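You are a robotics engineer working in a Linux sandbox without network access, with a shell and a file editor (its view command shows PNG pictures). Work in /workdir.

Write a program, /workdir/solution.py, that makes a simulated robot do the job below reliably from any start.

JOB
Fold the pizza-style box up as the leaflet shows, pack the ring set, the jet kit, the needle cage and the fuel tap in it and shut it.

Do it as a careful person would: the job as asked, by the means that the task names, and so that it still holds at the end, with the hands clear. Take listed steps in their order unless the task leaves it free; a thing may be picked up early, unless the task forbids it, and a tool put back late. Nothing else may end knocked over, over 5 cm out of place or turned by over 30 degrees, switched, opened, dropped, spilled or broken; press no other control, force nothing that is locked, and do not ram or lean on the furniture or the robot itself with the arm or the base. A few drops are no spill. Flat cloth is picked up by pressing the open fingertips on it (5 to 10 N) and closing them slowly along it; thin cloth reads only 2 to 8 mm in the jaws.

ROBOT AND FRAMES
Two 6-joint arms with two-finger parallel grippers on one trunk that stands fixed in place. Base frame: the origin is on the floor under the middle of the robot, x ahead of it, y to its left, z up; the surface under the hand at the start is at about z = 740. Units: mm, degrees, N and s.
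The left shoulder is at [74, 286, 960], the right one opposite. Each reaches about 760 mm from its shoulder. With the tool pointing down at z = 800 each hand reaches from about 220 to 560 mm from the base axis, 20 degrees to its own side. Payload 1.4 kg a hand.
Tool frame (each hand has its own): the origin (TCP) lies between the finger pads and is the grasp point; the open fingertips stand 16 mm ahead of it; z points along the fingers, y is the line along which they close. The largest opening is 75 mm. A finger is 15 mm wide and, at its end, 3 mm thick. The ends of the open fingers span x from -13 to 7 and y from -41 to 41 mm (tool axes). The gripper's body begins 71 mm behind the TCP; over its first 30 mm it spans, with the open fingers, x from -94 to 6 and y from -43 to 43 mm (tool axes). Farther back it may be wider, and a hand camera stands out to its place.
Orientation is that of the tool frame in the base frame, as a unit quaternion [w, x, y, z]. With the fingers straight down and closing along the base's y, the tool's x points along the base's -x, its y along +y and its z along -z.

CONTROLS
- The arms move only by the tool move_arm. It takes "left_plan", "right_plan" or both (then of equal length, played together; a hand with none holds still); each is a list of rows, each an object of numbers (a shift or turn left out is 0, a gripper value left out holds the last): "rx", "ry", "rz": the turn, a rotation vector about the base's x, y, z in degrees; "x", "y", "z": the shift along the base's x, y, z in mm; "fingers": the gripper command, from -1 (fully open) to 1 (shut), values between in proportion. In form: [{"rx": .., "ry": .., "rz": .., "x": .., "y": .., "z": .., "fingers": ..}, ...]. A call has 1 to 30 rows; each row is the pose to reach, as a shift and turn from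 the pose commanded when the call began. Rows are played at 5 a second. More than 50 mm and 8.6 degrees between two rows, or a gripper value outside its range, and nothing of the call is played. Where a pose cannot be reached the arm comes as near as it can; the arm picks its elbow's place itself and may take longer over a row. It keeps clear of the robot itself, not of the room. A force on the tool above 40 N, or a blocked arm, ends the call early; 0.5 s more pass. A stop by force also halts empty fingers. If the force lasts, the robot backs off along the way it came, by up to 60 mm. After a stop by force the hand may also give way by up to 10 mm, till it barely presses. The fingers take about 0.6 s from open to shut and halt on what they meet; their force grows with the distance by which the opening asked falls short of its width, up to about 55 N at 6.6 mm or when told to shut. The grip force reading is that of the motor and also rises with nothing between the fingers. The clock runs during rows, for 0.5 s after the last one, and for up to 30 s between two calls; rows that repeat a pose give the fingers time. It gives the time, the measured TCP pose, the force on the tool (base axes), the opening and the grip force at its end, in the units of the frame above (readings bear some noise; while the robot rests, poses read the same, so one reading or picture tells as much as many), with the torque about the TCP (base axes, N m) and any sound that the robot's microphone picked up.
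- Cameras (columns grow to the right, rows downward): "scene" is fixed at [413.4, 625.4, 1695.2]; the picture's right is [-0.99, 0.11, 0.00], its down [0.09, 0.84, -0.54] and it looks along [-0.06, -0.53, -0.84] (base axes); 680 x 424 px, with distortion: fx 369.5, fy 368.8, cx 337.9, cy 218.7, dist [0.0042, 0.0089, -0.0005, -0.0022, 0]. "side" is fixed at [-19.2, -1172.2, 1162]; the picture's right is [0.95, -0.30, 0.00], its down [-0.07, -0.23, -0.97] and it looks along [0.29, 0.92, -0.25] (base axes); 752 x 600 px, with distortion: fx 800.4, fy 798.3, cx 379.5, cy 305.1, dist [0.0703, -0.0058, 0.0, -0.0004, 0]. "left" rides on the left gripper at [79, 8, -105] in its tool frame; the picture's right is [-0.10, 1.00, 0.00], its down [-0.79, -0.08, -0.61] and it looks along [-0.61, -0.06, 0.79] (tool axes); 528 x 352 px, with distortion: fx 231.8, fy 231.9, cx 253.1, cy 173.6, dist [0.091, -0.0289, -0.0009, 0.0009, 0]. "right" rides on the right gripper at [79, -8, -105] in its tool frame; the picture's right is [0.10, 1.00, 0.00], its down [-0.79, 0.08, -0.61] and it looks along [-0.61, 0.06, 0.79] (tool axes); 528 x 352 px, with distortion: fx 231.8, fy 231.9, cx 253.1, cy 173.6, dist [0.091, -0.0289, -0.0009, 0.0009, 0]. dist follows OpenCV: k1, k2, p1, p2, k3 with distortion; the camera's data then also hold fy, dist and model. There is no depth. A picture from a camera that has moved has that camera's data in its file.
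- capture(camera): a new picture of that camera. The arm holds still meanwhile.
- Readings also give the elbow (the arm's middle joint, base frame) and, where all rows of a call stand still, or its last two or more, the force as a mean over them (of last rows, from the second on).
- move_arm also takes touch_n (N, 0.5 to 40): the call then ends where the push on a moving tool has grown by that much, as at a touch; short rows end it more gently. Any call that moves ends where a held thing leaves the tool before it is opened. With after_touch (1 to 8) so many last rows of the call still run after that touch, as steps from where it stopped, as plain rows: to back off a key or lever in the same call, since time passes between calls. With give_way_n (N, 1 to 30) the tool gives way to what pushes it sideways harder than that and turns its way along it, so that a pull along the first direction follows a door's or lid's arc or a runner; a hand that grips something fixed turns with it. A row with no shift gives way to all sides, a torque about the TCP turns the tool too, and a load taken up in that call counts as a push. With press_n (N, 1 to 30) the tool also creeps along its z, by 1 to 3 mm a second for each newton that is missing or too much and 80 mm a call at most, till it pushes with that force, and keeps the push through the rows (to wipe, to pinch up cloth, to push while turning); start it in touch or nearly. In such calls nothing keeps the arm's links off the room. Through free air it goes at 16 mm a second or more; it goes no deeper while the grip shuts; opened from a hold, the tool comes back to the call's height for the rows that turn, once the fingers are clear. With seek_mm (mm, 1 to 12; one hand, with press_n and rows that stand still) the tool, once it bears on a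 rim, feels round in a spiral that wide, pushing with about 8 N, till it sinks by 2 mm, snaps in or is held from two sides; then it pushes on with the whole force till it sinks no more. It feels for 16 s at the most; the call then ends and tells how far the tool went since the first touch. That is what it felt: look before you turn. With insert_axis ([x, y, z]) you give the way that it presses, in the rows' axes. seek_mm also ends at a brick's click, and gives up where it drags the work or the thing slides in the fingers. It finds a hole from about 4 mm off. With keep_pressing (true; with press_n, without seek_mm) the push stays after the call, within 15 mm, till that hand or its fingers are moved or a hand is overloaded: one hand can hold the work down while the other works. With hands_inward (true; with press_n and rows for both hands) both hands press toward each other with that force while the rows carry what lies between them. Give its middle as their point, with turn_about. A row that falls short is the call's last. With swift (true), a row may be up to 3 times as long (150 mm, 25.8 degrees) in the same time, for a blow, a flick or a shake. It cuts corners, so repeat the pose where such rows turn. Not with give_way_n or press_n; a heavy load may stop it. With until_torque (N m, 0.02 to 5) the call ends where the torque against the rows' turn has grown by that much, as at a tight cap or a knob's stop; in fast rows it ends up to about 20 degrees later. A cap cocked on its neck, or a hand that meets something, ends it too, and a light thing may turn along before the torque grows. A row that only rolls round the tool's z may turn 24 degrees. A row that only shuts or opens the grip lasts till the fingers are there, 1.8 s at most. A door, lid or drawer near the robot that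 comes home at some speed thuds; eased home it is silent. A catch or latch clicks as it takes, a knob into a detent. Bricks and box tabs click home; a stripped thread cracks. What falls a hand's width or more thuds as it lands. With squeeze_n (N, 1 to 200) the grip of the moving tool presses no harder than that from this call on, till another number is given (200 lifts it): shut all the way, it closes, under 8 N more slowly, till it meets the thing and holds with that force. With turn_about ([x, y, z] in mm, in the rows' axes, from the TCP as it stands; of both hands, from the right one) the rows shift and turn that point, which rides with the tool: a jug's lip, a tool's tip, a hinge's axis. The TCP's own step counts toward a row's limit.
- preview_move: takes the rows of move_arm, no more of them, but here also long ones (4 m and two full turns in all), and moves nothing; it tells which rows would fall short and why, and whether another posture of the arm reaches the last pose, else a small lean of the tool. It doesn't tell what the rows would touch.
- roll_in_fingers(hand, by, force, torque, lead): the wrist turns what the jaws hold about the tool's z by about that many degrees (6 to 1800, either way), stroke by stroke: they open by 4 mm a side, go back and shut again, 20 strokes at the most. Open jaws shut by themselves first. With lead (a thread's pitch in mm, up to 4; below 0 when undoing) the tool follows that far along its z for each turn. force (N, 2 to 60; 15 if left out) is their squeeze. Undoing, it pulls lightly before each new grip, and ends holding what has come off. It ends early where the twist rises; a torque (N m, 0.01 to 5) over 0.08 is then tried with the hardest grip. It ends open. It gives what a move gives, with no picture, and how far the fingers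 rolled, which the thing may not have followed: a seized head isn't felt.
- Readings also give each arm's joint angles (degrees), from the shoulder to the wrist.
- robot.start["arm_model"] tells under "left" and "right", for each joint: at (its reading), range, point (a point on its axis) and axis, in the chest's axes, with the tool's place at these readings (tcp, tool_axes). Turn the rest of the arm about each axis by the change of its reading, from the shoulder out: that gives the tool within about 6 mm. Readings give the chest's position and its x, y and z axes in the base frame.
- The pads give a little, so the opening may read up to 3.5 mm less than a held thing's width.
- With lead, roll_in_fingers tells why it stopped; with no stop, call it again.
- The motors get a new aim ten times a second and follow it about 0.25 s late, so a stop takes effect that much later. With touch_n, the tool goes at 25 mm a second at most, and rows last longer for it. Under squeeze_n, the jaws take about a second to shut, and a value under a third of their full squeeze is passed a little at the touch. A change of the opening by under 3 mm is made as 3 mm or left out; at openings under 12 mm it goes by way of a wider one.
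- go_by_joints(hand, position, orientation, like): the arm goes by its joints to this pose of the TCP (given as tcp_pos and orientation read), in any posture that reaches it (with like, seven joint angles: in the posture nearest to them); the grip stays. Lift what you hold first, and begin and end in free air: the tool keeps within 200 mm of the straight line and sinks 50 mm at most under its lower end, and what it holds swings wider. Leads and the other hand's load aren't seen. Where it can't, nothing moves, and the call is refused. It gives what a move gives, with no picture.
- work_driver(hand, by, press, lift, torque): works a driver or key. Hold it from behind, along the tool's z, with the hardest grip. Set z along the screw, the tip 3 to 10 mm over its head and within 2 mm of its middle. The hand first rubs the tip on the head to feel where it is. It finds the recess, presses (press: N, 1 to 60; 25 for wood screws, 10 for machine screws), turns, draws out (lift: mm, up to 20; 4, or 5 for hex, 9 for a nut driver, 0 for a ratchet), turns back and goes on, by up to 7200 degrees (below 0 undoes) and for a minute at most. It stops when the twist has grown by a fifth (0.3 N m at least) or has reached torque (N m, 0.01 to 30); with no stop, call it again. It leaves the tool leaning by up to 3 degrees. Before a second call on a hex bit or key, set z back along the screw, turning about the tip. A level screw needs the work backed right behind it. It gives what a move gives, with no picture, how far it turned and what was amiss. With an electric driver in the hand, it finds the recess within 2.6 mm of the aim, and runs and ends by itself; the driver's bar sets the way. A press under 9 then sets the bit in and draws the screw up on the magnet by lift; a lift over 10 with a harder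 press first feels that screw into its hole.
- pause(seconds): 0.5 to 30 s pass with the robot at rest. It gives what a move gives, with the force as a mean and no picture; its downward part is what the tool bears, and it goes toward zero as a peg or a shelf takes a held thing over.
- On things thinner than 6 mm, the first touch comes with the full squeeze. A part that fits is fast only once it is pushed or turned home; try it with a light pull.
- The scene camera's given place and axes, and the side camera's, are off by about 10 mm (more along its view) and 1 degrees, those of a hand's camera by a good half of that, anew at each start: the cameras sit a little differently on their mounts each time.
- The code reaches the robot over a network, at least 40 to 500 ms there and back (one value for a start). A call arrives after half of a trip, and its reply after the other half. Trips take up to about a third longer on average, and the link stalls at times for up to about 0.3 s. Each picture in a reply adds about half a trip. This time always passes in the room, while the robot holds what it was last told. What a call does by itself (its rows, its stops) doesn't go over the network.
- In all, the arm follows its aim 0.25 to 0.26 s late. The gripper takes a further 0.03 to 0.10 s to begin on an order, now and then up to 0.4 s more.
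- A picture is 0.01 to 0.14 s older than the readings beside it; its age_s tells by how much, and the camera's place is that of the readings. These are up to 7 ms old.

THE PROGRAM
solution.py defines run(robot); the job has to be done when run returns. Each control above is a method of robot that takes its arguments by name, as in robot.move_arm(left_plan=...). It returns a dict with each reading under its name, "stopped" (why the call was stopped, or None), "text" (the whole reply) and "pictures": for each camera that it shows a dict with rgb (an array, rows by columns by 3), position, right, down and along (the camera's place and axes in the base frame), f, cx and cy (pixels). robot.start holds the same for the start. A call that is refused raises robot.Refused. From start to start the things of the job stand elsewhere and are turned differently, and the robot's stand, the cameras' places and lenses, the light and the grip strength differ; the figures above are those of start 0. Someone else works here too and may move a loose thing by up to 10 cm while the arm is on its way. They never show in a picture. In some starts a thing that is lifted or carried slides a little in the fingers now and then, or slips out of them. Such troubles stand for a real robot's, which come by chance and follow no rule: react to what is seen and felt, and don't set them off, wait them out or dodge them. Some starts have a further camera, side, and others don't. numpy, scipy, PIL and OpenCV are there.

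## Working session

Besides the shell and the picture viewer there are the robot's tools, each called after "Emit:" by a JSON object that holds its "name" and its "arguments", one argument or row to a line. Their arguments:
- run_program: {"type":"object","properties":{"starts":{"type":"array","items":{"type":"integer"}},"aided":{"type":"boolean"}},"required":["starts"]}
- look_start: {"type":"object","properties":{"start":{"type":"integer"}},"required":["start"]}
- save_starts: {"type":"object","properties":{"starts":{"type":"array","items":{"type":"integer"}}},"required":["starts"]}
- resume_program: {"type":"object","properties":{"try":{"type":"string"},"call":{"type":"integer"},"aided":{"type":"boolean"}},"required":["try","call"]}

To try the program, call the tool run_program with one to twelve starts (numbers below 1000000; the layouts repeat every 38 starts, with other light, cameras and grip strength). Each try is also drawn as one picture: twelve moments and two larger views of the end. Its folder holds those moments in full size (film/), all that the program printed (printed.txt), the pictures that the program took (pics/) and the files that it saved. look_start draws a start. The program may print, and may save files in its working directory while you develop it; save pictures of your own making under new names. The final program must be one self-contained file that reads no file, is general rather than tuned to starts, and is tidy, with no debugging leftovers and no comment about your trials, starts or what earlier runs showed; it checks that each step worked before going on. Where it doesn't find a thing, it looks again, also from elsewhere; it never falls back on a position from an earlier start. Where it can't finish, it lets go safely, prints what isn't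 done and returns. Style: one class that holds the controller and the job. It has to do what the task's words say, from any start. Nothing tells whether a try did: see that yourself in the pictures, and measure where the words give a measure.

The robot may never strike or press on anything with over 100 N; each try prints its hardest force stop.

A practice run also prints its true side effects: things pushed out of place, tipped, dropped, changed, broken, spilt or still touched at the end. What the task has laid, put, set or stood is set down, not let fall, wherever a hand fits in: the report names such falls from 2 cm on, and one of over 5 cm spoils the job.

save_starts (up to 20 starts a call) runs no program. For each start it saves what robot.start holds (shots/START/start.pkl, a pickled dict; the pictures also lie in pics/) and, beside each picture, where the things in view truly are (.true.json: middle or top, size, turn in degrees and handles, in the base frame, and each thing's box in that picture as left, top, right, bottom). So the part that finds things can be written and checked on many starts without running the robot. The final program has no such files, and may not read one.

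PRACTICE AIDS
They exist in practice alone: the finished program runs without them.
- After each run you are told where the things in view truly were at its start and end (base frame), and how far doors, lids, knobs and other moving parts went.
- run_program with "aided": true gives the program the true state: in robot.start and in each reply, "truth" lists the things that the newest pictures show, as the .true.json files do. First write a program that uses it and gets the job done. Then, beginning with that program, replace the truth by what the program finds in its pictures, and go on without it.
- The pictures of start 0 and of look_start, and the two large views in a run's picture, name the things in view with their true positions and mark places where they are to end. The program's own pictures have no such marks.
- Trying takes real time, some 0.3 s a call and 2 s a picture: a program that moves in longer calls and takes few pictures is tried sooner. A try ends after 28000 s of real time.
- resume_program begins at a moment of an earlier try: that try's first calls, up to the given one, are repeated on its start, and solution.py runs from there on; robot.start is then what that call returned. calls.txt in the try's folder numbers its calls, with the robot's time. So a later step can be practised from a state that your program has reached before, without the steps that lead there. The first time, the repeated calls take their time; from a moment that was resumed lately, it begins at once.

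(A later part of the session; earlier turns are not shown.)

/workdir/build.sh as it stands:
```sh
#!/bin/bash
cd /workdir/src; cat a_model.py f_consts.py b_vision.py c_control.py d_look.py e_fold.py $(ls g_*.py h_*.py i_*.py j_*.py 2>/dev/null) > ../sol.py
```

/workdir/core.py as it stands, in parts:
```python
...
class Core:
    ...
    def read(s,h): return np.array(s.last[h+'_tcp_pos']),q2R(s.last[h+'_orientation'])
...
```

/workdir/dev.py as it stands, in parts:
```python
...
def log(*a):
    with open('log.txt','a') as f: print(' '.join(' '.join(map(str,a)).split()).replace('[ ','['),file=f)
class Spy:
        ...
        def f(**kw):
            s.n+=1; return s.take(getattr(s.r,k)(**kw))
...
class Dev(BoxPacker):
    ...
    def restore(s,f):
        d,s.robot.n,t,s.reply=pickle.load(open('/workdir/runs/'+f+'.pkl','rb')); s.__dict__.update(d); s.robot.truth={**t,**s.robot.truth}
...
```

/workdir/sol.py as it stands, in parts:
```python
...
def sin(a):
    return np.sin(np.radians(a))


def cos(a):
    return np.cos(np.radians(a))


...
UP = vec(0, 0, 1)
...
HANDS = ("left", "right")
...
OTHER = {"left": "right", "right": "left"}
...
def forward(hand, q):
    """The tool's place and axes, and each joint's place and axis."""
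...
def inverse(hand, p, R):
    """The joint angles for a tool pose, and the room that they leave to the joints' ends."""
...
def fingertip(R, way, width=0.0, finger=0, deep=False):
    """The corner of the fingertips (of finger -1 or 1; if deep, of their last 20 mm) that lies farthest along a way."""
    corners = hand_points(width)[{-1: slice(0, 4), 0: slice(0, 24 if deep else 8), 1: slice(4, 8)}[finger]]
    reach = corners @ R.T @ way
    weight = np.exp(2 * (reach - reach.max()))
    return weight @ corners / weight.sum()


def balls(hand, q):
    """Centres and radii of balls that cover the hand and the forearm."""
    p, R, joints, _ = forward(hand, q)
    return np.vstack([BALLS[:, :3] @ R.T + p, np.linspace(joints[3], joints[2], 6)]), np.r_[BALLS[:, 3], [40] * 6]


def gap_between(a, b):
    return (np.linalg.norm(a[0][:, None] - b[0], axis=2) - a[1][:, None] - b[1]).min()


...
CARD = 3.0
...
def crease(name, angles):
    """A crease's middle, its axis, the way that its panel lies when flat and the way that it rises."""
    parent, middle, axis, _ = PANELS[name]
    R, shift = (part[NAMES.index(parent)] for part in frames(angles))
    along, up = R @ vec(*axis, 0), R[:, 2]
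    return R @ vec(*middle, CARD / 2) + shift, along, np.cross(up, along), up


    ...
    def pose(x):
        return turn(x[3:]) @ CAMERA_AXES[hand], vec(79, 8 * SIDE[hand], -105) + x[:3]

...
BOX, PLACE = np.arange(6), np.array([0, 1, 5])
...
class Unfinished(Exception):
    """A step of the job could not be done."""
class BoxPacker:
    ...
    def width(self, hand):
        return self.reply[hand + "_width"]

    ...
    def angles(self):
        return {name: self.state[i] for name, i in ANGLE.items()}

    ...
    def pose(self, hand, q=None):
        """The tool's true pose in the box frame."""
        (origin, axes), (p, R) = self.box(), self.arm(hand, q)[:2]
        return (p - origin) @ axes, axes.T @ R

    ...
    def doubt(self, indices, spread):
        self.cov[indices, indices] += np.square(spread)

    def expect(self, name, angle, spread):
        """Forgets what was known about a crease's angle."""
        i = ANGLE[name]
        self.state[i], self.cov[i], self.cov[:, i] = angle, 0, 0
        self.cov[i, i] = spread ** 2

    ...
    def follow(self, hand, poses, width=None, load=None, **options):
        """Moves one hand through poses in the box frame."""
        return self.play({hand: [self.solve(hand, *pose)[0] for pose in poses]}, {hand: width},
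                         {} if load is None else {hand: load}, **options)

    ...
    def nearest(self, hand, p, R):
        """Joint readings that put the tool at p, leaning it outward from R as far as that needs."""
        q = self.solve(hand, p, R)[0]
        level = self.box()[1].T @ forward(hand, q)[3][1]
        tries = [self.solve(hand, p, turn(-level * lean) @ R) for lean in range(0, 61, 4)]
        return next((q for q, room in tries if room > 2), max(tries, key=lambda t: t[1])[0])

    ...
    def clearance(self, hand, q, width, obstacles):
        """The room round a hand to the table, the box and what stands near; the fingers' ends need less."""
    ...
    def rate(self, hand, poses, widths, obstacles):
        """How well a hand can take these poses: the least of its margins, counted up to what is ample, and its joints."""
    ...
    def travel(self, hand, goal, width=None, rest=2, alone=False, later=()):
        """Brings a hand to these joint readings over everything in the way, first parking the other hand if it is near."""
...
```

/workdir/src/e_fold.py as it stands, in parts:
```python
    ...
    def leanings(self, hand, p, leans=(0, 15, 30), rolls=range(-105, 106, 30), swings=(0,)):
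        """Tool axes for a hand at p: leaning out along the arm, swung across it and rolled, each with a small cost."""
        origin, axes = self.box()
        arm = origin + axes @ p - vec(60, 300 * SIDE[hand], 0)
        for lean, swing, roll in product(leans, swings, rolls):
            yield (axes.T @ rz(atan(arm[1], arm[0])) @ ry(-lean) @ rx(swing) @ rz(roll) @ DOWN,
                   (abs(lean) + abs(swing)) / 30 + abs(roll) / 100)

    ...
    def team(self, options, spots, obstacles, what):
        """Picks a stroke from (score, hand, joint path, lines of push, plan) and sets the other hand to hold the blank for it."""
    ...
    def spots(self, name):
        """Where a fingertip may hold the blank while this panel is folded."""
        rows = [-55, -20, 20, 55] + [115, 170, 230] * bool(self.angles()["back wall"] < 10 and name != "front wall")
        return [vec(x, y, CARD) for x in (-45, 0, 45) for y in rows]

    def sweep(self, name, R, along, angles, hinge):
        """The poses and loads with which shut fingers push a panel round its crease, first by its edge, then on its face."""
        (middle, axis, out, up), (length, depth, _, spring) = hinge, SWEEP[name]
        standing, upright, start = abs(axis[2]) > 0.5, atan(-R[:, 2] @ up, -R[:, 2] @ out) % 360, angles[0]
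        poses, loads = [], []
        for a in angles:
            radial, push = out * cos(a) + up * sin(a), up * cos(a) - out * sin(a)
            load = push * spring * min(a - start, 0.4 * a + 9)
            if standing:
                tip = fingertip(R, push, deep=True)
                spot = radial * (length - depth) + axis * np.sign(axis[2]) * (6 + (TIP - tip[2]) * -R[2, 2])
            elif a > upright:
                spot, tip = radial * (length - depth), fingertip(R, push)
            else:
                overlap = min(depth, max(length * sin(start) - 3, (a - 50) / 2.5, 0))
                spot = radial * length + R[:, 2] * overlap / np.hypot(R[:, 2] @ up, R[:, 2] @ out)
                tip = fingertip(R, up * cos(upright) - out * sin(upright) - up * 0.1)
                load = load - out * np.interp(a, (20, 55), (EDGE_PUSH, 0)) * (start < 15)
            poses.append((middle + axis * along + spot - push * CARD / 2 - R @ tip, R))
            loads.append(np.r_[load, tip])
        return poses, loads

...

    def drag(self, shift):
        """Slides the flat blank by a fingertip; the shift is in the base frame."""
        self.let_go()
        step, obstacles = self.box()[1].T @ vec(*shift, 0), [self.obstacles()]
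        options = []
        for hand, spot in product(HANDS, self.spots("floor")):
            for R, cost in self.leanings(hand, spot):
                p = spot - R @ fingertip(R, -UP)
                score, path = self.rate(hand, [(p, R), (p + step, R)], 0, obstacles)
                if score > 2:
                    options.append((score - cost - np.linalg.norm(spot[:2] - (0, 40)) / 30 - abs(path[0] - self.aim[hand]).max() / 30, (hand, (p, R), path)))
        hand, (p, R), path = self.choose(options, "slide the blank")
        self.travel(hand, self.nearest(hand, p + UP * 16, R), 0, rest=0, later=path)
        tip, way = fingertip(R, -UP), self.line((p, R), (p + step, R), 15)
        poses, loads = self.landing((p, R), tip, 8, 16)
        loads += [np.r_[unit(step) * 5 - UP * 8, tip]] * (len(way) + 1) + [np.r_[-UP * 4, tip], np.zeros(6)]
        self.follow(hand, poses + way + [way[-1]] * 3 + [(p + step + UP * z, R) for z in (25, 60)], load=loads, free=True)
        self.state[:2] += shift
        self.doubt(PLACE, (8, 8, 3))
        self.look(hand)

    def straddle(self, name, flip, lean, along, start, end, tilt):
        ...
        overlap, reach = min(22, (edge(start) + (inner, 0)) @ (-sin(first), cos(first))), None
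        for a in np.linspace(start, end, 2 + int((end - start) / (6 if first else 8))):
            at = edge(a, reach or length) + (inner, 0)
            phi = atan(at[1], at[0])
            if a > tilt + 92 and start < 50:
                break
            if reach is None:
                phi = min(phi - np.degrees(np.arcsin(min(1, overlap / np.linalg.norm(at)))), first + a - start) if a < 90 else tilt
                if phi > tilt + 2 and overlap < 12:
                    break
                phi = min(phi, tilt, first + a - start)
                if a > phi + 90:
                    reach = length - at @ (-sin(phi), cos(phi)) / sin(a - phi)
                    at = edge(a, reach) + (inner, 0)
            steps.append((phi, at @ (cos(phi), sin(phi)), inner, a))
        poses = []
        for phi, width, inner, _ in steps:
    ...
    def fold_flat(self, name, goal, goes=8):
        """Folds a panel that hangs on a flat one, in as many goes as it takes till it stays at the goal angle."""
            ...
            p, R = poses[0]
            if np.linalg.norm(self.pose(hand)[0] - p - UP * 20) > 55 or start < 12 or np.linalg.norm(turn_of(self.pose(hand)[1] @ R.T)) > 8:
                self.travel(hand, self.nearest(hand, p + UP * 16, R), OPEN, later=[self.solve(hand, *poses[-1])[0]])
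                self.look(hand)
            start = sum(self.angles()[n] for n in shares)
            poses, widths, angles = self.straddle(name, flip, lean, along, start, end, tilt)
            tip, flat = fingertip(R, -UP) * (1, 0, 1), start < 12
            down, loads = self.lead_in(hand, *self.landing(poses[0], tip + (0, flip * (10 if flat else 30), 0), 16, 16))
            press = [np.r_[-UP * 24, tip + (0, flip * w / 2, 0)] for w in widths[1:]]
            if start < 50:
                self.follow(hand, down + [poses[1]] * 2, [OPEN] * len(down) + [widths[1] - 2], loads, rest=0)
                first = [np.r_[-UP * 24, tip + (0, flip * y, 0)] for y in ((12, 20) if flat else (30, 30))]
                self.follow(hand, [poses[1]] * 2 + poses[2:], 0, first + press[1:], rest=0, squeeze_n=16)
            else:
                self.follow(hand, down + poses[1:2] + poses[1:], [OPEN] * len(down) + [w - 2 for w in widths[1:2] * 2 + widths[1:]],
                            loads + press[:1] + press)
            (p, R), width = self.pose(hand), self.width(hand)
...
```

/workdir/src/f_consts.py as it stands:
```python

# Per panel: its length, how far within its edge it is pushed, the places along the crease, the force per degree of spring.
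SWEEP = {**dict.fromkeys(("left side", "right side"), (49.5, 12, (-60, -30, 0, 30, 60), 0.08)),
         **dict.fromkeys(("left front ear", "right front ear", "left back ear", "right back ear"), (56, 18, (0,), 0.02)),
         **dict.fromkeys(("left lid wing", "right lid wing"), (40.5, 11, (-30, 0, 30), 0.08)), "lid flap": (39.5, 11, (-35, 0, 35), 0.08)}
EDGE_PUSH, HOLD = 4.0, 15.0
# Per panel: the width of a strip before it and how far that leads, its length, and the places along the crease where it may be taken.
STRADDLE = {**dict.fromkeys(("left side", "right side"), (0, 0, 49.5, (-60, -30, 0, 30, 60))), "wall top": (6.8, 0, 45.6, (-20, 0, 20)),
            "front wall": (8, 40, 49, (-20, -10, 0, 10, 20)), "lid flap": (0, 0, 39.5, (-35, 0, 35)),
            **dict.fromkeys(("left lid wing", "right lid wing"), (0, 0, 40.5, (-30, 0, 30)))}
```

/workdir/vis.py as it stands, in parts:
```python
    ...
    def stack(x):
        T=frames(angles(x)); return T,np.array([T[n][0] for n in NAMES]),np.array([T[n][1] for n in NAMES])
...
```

View /workdir/v/m.png

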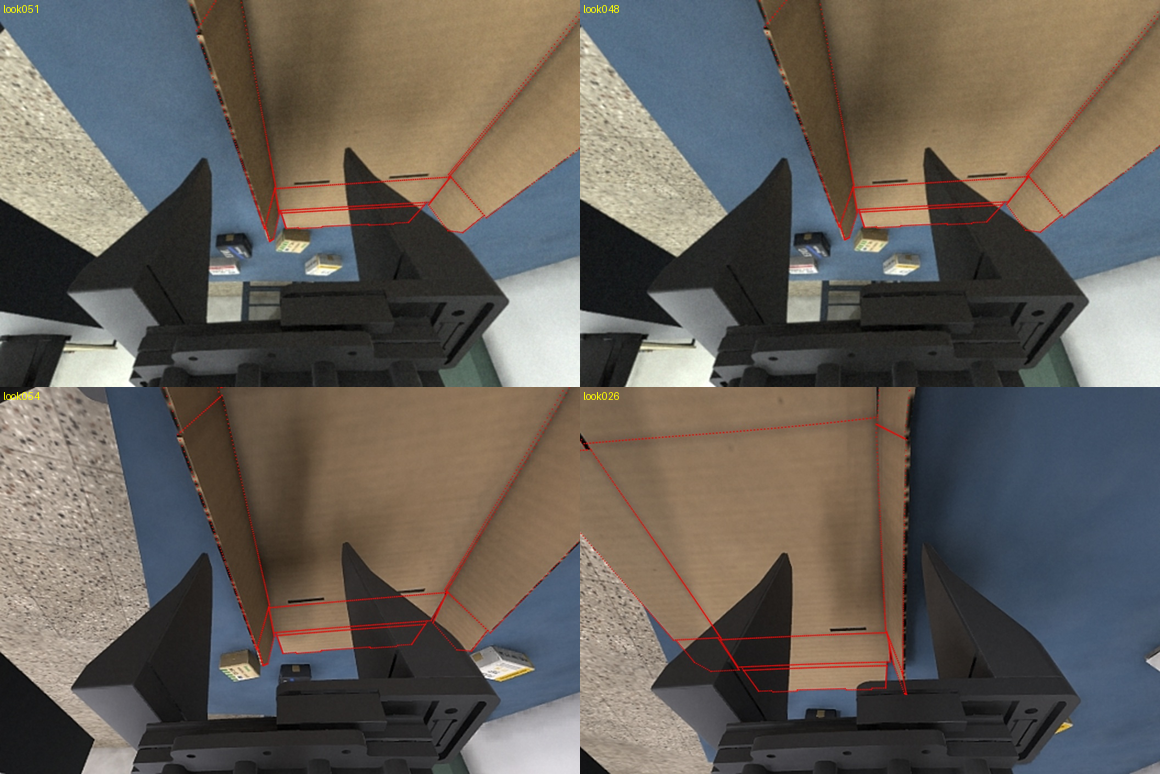

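```bash
cd /workdir; python3 - <<'E'
t=open('src/e_fold.py').read()
a=t.index("    def sweep("); b=t.index("    def drag(")
t=t[:a]+'''    def sweep(self, R, angles, hinge):
        """The poses and loads with which shut fingers push a standing ear round its crease."""
        middle, axis, out, up = hinge
        rising, poses, loads = axis * np.sign(axis[2]), [], []
        for a in angles:
            radial, push = out * cos(a) + up * sin(a), up * cos(a) - out * sin(a)
            corner = fingertip(R, push, deep=True)
            p = middle + radial * 35 - push * CARD / 2 - R @ corner
            poses.append((p + rising * (rising @ (middle - p - R @ fingertip(R, -rising))), R))
            loads.append(np.r_[push * max(a - angles[0], 0) / 100, corner])
        return poses, loads

    def turn_ear(self, name, goal, goes=3):
        """Turns an ear in, well past its place, so that it springs back to the goal angle."""
        end = (goal + 9) / 0.6
        for _ in range(goes):
            start, hinge = self.angles()[name], crease(name, self.angles())
            picks, options = np.linspace(start - 22, end, 5), []
            obstacles = [self.obstacles({name: max(a, start)}, [name]) for a in picks]
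            for hand in HANDS:
                for R, cost in self.leanings(hand, hinge[0], (-10, 5, 20, 35), swings=(-15, 0, 15)):
                    poses, loads = self.sweep(R, picks, hinge)
                    score, path = self.rate(hand, poses, 0, obstacles)
                    if score > 0:
                        pushes = [(p, load[:3]) for (p, _), load in zip(poses, loads)]
                        options.append((score - 2 * cost - min(abs(path[0] - self.aim[hand]).max(), 60) / 20, hand, path, pushes, R))
            hand, R = self.team(options, self.spots(name), obstacles[-1:], f"reach the {name} with both hands")
            self.travel(hand, self.nearest(hand, self.sweep(R, picks, hinge)[0][0][0] + UP * 30, R), 0)
            self.look(hand)
            start = self.angles()[name]
            poses, loads = self.sweep(R, np.linspace(start - 22, end, 4 + int((end - start) / 15)), crease(name, self.angles()))
            self.follow(hand, [(poses[0][0] + UP * z, R) for z in (28, 14, 0)] + poses, load=[np.zeros(6)] * 3 + loads)
            self.follow(hand, [(poses[-2][0] + UP * z, R) for z in (10, 35, 60)], load=np.zeros(6), free=True)
            self.doubt(PLACE, (3, 3, 1))
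            self.expect(name, goal, 10)
            self.look(hand)
            if self.angles()[name] > goal - 12:
                return
            end += 5
        raise Unfinished(f"turn in the {name}")

'''+t[b:]
t=t.replace("if phi > tilt + 2 and overlap < 12:","if phi > tilt + 2 and start < 32:").replace("-UP * 24","-UP * PRESS")
open('src/e_fold.py','w').write(t)
t=open('src/f_consts.py').read()
t="\nHOLD, PRESS = 13.0, 21.0\n"+t[t.index("# Per panel: the width"):]
open('src/f_consts.py','w').write(t)
E
./build.sh
cat > solution.py <<'E'
import sys; sys.path.insert(0,'/workdir')
from dev import *
def run(robot):
    s=Dev(robot); s.restore('028_start7/ls')
    s.turn_ear('left front ear',84); s.turn_ear('right front ear',84); s.mark('ears')
    s.fold_flat('wall top',90,6); s.mark('top')
E
cat > sim.py <<'E'
"""kinematic stand-in for the robot: checks that the planning code runs"""
from dev import *
class Fake:
    class Refused(Exception): pass
    def __init__(s,n):
        s.start=pickle.load(open(f'/workdir/shots/{n}/start.pkl','rb')); s.start['truth']=json.load(open(f'/workdir/shots/{n}/pics/000_scene.true.json'))['things']; s.t=0
class Dry(Dev):
    def play(s,paths,widths={},loads={},rest=1,**k):
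        import inspect
        tag=next((f.function for f in inspect.stack(0)[1:] if f.function not in('follow','go','play')),'')
        s.reply=dict(s.reply); s.robot.r.t+=.8+.2*(rest+max(map(len,paths.values())))
        for h,P in paths.items():
            p,R=forward(h,P[-1])[:2]; s.aim[h]=P[-1]; s.reply[h+'_tcp_pos']=p; s.reply[h+'_orientation']=np.roll(Rotation.from_matrix(R).as_quat(),1)
            if widths.get(h) is not None: s.reply[h+'_width']=min(75,np.ravel(widths[h])[-1])
            if h in loads: s.load[h]=np.atleast_2d(loads[h])[-1]
            m=min(inverse(h,*forward(h,q)[:2])[1] for q in P); g=min(gap_between(balls(h,q),balls(OTHER[h],s.aim[OTHER[h]])) for q in P)
            log(f'{s.robot.r.t:.0f}',tag,h,len(P),s.pose(h)[0].round(),P[-1].round(),'room',round(m),'gap',round(g),'clr',round(min(s.clearance(h,q,s.width(h),s.obstacles()) for q in P)))
        return True
    def look(s,*a,**k): return np.ones(15)*50,np.ones(15)*50
    def calibrate(s,h): return True
    def mark(s,n): log('MARK',n)
if __name__=='__main__':
    import sys,os,dev; os.chdir('/tmp'); open('log.txt','w')
    import solution; solution.Dev=Dry; t=time.time()
    try: solution.run(Fake(int(sys.argv[1])))
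    finally: print(open('log.txt').read(),time.time()-t)
E
python3 sim.py 7 2>&1| tail -42
```

```text
start 08:19:20
strokes [37, 75]
choose reach the left front ear with both hands 62 32.1 right [-44. 115. 19.] 60 295
4 travel left 16 [-44. 116. 35.] [28. 39. 100. 41. 87. 39.] room 31 gap 284 clr 20
7 team left 10 [-44. 116. 19.] [28. 41. 101. 38. 87. 39.] room 33 gap 408 clr 21
10 travel right 8 [-133. -116. 63.] [29. 21. 122. 29. 87. 11.] room 42 gap 138 clr 17
14 turn_ear right 17 [-73. -59. 47.] [34. 37. 100. 35. 87. 16.] room 32 gap 60 clr -6
16 turn_ear right 3 [-66. -64. 108.] [33. 32. 93. 47. 87. 15.] room 30 gap 67 clr 21
strokes [1, 42]
choose reach the right front ear with both hands 42 33.3 right 83 364
18 travel right 7 [119. -112. 65.] [20. 59. 55. 43. 86. 11.] room 9 gap 86 clr 17
23 turn_ear right 17 [67. -61. 49.] [27. 50. 76. 31. 88. 17.] room 11 gap 83 clr -6
24 turn_ear right 3 [60. -66. 111.] [27. 43. 74. 40. 88. 17.] room 20 gap 87 clr 18
MARK ears
choose reach the wall top 2 12.0 right 1 -20 0 40
25 let_go left 2 [-44. 116. 44.] [28. 38. 100. 42. 87. 39.] room 33 gap 92 clr 21
28 travel right 6 [-0. -160. 35.] [18. 35. 108. 14. 88. 8.] room 24 gap 111 clr 21
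31 fold_flat right 12 [-0. -159. 19.] [18. 37. 109. 11. 88. 9.] room 37 gap 159 clr 15
34 fold_flat right 11 [-0. -139. 37.] [36. 49. 90. 34. 129. 17.] room 28 gap 76 clr 12
38 fold_flat right 13 [-0. -159. 46.] [19. 33. 107. 17. 91. 9.] room 28 gap 80 clr 6
choose reach the wall top 2 15.5 right 1 -20 0 40
41 fold_flat right 14 [-0. -157. 21.] [19. 37. 108. 12. 91. 9.] room 37 gap 155 clr -2
44 fold_flat right 9 [-0. -135. 37.] [37. 51. 87. 37. 132. 19.] room 27 gap 65 clr -1
48 fold_flat right 14 [-0. -156. 52.] [20. 33. 106. 18. 91. 9.] room 27 gap 69 clr 7
choose reach the wall top 2 15.9 right 1 -20 0 40
51 fold_flat right 14 [-0. -155. 21.] [20. 37. 108. 12. 91. 9.] room 36 gap 153 clr -3
54 fold_flat right 9 [-0. -133. 36.] [37. 50. 88. 36. 130. 19.] room 27 gap 66 clr -1
57 fold_flat right 13 [-0. -154. 56.] [20. 32. 106. 19. 91. 9.] room 27 gap 70 clr 7
choose reach the wall top 2 12.2 right 1 -10 20 40
60 travel right 5 [-18. -154. 36.] [20. 39. 99. 29. 90. 10.] room 31 gap 150 clr 3
63 fold_flat right 12 [-18. -153. 20.] [20. 41. 100. 26. 90. 10.] room 33 gap 150 clr -3
66 fold_flat right 14 [-18. -119. 26.] [38. 60. 72. 56. 128. 29.] room 19 gap 46 clr -1
70 fold_flat right 14 [-18. -139. 69.] [22. 36. 96. 35. 90. 12.] room 20 gap 50 clr 1
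choose reach the wall top 2 14.4 right 1 -20 0 40
72 travel right 5 [-0. -139. 36.] [22. 35. 106. 16. 92. 11.] room 30 gap 136 clr 3
79 fold_flat right 28 [-1. -104. 23.] [36. 48. 91. 30. 119. 19.] room 23 gap 30 clr -2
82 fold_flat right 11 [-0. -125. 76.] [24. 31. 103. 24. 93. 13.] room 29 gap 77 clr -2
MARK top
 14.357969760894775
```

```bash
cd /workdir; ls; wc -l src/*.py dev.py
```

```text
__pycache__
build.sh
core.py
dev.py
geo0.py
lg.sh
lib.py
mont.py
pics
rect0.py
rect1.py
runs
shots
show.sh
sim.py
sol.py
solution.py
src
start0
t_ekf.py
t_env.py
t_fing.py
t_fing2.py
t_fit.py
t_id.py
t_id2.py
t_id3.py
t_id4.py
t_id5.py
t_prev.py
t_prev2.py
t_str.py
v
vis.py
  216 src/a_model.py
  124 src/b_vision.py
  232 src/c_control.py
  106 src/d_look.py
  239 src/e_fold.py
    6 src/f_consts.py
   70 dev.py
  993 total
```

```bash
cd /workdir; cat src/a_model.py src/f_consts.py; cat solution.py
```

```text
"""Folds a pizza-style box from its flat blank, packs four small parts in it and shuts it.

Lengths are in mm, angles in degrees, forces in N. The box frame has its origin on the table under
the middle of the box's floor, X to the box's right, Y toward its lid and Z up.
"""
from itertools import product

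import cv2
import numpy as np
from scipy.spatial.distance import cdist
from scipy.spatial.transform import Rotation


def vec(*values):
    return np.array(values, float)


def unit(v):
    return v / np.linalg.norm(v, axis=-1, keepdims=True)


def sin(a):
    return np.sin(np.radians(a))


def cos(a):
    return np.cos(np.radians(a))


def atan(y, x):
    return np.degrees(np.arctan2(y, x))


def rx(a):
    return np.array([[1, 0, 0], [0, cos(a), -sin(a)], [0, sin(a), cos(a)]])


def ry(a):
    return np.array([[cos(a), 0, sin(a)], [0, 1, 0], [-sin(a), 0, cos(a)]])


def rz(a):
    return np.array([[cos(a), -sin(a), 0], [sin(a), cos(a), 0], [0, 0, 1]])


def turn(v):
    """The matrix of a rotation vector."""
    return Rotation.from_rotvec(v, degrees=True).as_matrix()


def turn_of(R):
    return Rotation.from_matrix(R).as_rotvec(degrees=True)


# ---------------------------------------------------------------- the robot

TABLE = 740.0
UP = vec(0, 0, 1)
DOWN = np.diag([-1.0, 1.0, -1.0])
HANDS = ("left", "right")
SIDE = {"left": 1, "right": -1}
OTHER = {"left": "right", "right": "left"}
UPPER_ARM, FOREARM, FOREARM_BEND, WRIST, TOOL = 264.0, 252.3, 13.77, 73.7, vec(44.4, 0, 166.6)
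LIMITS = np.array([[-148, 173], [-88, 118], [2, 175], [-88, 88], [2, 178], [-118, 118]], float)
FRICTION = vec(0.38, 0.45, 0.85, 0.9, 0.77, 0.76)   # how far each joint trails its command, unloaded
SAG = vec(0, -0.12, -0.18, -0.12, 0, 0)
SLACK = vec(0.165, 0.08, 0, 0, 0, 0)                # how far each link trails its joint's reading
STIFFNESS = vec(62, 62, 62, 10, 10, 6)              # N m / rad
CROSSBAR = vec(-75, -420, 770), vec(170, 420, 835)
OPEN, TIP = 75.0, 16.3

# A finger in slices: tool z, least tool x, thickness. Its face at tool x = 6 is flat.
FINGER = np.array([(16.3, -4.6, 3), (10, -11, 4), (-4, -22, 6), (-20, -34, 11.5), (-40, -58, 20), (-62, -94, 24)])
HOUSING = np.array([[(-94, -45, -101), (6, 45, -71)], [(62, -30, -135), (102, 30, -95)], [(-76, -32, -175), (-12, 32, -101)],
                    [(6, -15, -135), (62, 15, -105)]], float)
BALLS = np.array([(0, 0, 0, 12), (-15, 30, -45, 30), (-15, -30, -45, 30), (-62, 0, -80, 48), (-20, 0, -85, 45),
                  (85, 0, -112, 30), (35, 0, -125, 20), (-44, 0, -130, 38), (-44, 0, -167, 42)], float)


def forward(hand, q):
    """The tool's place and axes, and each joint's place and axis."""
    s = SIDE[hand]
    foot, R = vec(60, 300 * s, 960), rz(-s * q[0])
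    shoulder, level = foot + 20 * R[:, 0], R[:, 1]
    elbow = shoulder + UPPER_ARM * (R @ ry(q[1]))[:, 2]
    wrist = elbow + FOREARM * (R @ ry(q[1] + q[2] - FOREARM_BEND))[:, 2]
    R = R @ ry(q[1] + q[2] + q[3])
    knuckle, across = wrist + WRIST * R[:, 2], -s * R[:, 0]
    R = R @ rx(s * (90 - q[4])) @ rz(-s * q[5])
    return (knuckle + R @ TOOL, R, np.array([foot, shoulder, elbow, wrist, knuckle, knuckle]),
            np.array([-s * UP, level, level, level, across, -s * R[:, 2]]))


def inverse(hand, p, R):
    """The joint angles for a tool pose, and the room that they leave to the joints' ends."""
    s = SIDE[hand]
    d = p - R @ TOOL - vec(60, 300 * s, 960)
    yaw = atan(d[1], d[0])
    M = rz(-yaw) @ R
    swing, pitch = -atan(M[1, 2], np.hypot(M[0, 2], M[2, 2])), atan(M[0, 2], M[2, 2]) % 360
    M = (ry(pitch) @ rx(swing)).T @ M
    a, b = np.hypot(d[0], d[1]) - 20 - WRIST * sin(pitch), d[2] - WRIST * cos(pitch)
    bend = np.degrees(np.arccos(np.clip((a * a + b * b - UPPER_ARM ** 2 - FOREARM ** 2) / (2 * UPPER_ARM * FOREARM), -1, 1)))
    q2, q3 = atan(a, b) - atan(FOREARM * sin(bend), UPPER_ARM + FOREARM * cos(bend)), bend + FOREARM_BEND
    q = vec(-s * yaw, q2, q3, pitch - q2 - q3, 90 - s * swing, -s * atan(M[1, 0], M[0, 0]))
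    stretch = (bend - 20) / 2 - max(0, np.hypot(a, b) - UPPER_ARM - FOREARM)
    return q, min((q - LIMITS[:, 0]).min(), (LIMITS[:, 1] - q).min(), stretch)


def hand_points(width):
    """Points on the hand's surface in the tool frame; the first eight are the fingertips' corners."""
    pts = [(x, s * (width / 2 + t), z) for z, least, thick in FINGER for s in (-1, 1)
           for x, t in ((6, 0), (6, thick), (least, 0), (least, min(thick, 8)))]
    return np.array(pts + [corner for block in HOUSING for corner in product(*block.T)])


def fingertip(R, way, width=0.0, finger=0, deep=False):
    """The corner of the fingertips (of finger -1 or 1; if deep, of their last 20 mm) that lies farthest along a way."""
    corners = hand_points(width)[{-1: slice(0, 4), 0: slice(0, 24 if deep else 8), 1: slice(4, 8)}[finger]]
    reach = corners @ R.T @ way
    weight = np.exp(2 * (reach - reach.max()))
    return weight @ corners / weight.sum()


def balls(hand, q):
    """Centres and radii of balls that cover the hand and the forearm."""
    p, R, joints, _ = forward(hand, q)
    return np.vstack([BALLS[:, :3] @ R.T + p, np.linspace(joints[3], joints[2], 6)]), np.r_[BALLS[:, 3], [40] * 6]


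def gap_between(a, b):
    return (np.linalg.norm(a[0][:, None] - b[0], axis=2) - a[1][:, None] - b[1]).min()


def box_distance(points, low, high):
    """Signed distance of points from an upright block."""
    d = np.maximum(low - points, points - high)
    return np.linalg.norm(np.maximum(d, 0), axis=-1) + np.minimum(d.max(-1), 0)


def hand_distance(points, width):
    """About how far points in the tool frame lie from the hand's surface."""
    x, y, z = points[:, 0], abs(points[:, 1]) - width / 2, points[:, 2]
    least, thick = (np.interp(-z, -FINGER[:, 0], FINGER[:, i]) for i in (1, 2))
    thick = thick - np.maximum(thick - 8, 0) * np.clip((6 - x) / (6 - least), 0, 1)
    fingers = np.max([x - 6, (least - x) * 0.7, -y, y - thick, z - TIP, -71 - z], 0)
    return np.minimum(fingers, box_distance(points[:, None], HOUSING[:, 0], HOUSING[:, 1]).min(1))


# ---------------------------------------------------------------- the blank

def mirrored(outline):
    return [(-x, y) for x, y in outline[::-1]]


def symmetric(half):
    return half + mirrored(half)


CARD = 3.0
WALL = [(86.5, -88.3), (136, -88.3), (136, 88.3), (86.5, 88.3)]
FRONT_EAR = [(89.3, -88.3), (89.3, -146.7), (123, -146.7), (133.5, -128), (133.5, -88.3)]
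BACK_EAR = [(89.3, 88.3), (133.5, 88.3), (133.5, 124), (123, 143), (89.3, 143)]
WING = [(82, 144), (91, 146.7), (100, 153), (110, 166), (122.5, 188), (122.5, 288.5), (82, 305)]
SLOT = [(29, -86.8), (66, -86.8), (66, -82.6), (29, -82.6)]
SLOTS = SLOT, mirrored(SLOT)
# name: the panel that it hangs on, the middle and the axis of its crease, its outline when flat
PANELS = {
    "floor": (None, (0, 0), (1, 0), symmetric([(86.5, -91.6), (86.5, 91.6)])),
    "left side": ("floor", (-86.5, 0), (0, 1), mirrored(WALL)),
    "right side": ("floor", (86.5, 0), (0, -1), WALL),
    "left front ear": ("left side", (-111.4, -88.3), (-1, 0), mirrored(FRONT_EAR)),
    "right front ear": ("right side", (111.4, -88.3), (-1, 0), FRONT_EAR),
    "left back ear": ("left side", (-111.4, 88.3), (1, 0), mirrored(BACK_EAR)),
    "right back ear": ("right side", (111.4, 88.3), (1, 0), BACK_EAR),
    "front wall": ("floor", (0, -91.6), (-1, 0), symmetric([(88, -140.6), (88, -91.6)])),
    "wall top": ("front wall", (0, -140.6), (-1, 0), symmetric([(84, -147.4), (84, -140.6)])),
    "inner wall": ("wall top", (0, -147.4), (-1, 0),
                   symmetric([(30.5, -193), (32, -195.8), (63, -195.8), (64.5, -193), (81, -193), (84, -147.4)])),
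    "back wall": ("floor", (0, 91.6), (1, 0), symmetric([(88, 91.6), (88, 140.5)])),
    "lid": ("back wall", (0, 140.5), (1, 0), symmetric([(82, 140.5), (82, 313)])),
    "left lid wing": ("lid", (-82, 238), (0, 1), mirrored(WING)),
    "right lid wing": ("lid", (82, 238), (0, -1), WING),
    "lid flap": ("lid", (0, 313), (1, 0), symmetric([(78, 313), (66, 352.5)])),
}
NAMES = list(PANELS)
CREASES = NAMES[1:]
OUTLINES = [np.array(panel[3], float) for panel in PANELS.values()]
LOW = np.array([(*outline.min(0), 0) for outline in OUTLINES])
HIGH = np.array([(*outline.max(0), CARD) for outline in OUTLINES])


def frames(angles):
    """Each panel's axes and shift in the box frame, for these angles of the creases."""
    axes, shifts = [np.eye(3)], [np.zeros(3)]
    for name, R in zip(CREASES, turn([vec(*PANELS[name][2], 0) * angles.get(name, 0) for name in CREASES])):
        c, i = vec(*PANELS[name][1], CARD / 2), NAMES.index(PANELS[name][0])
        axes.append(axes[i] @ R)
        shifts.append(shifts[i] + axes[i] @ (c - R @ c))
    return np.array(axes), np.array(shifts)


def crease(name, angles):
    """A crease's middle, its axis, the way that its panel lies when flat and the way that it rises."""
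    parent, middle, axis, _ = PANELS[name]
    R, shift = (part[NAMES.index(parent)] for part in frames(angles))
    along, up = R @ vec(*axis, 0), R[:, 2]
    return R @ vec(*middle, CARD / 2) + shift, along, np.cross(up, along), up


def lineage(name):
    return [name] + lineage(PANELS[name][0]) if name in CREASES else []


CARRIED_BY = np.array([[c in lineage(name) for c in CREASES] for name in NAMES])


HOLD, PRESS = 13.0, 21.0
# Per panel: the width of a strip before it and how far that leads, its length, and the places along the crease where it may be taken.
STRADDLE = {**dict.fromkeys(("left side", "right side"), (0, 0, 49.5, (-60, -30, 0, 30, 60))), "wall top": (6.8, 0, 45.6, (-20, 0, 20)),
            "front wall": (8, 40, 49, (-20, -10, 0, 10, 20)), "lid flap": (0, 0, 39.5, (-35, 0, 35)),
            **dict.fromkeys(("left lid wing", "right lid wing"), (0, 0, 40.5, (-30, 0, 30)))}
import sys; sys.path.insert(0,'/workdir')
from dev import *
def run(robot):
    s=Dev(robot); s.restore('028_start7/ls')
    s.turn_ear('left front ear',84); s.turn_ear('right front ear',84); s.mark('ears')
    s.fold_flat('wall top',90,6); s.mark('top')
```

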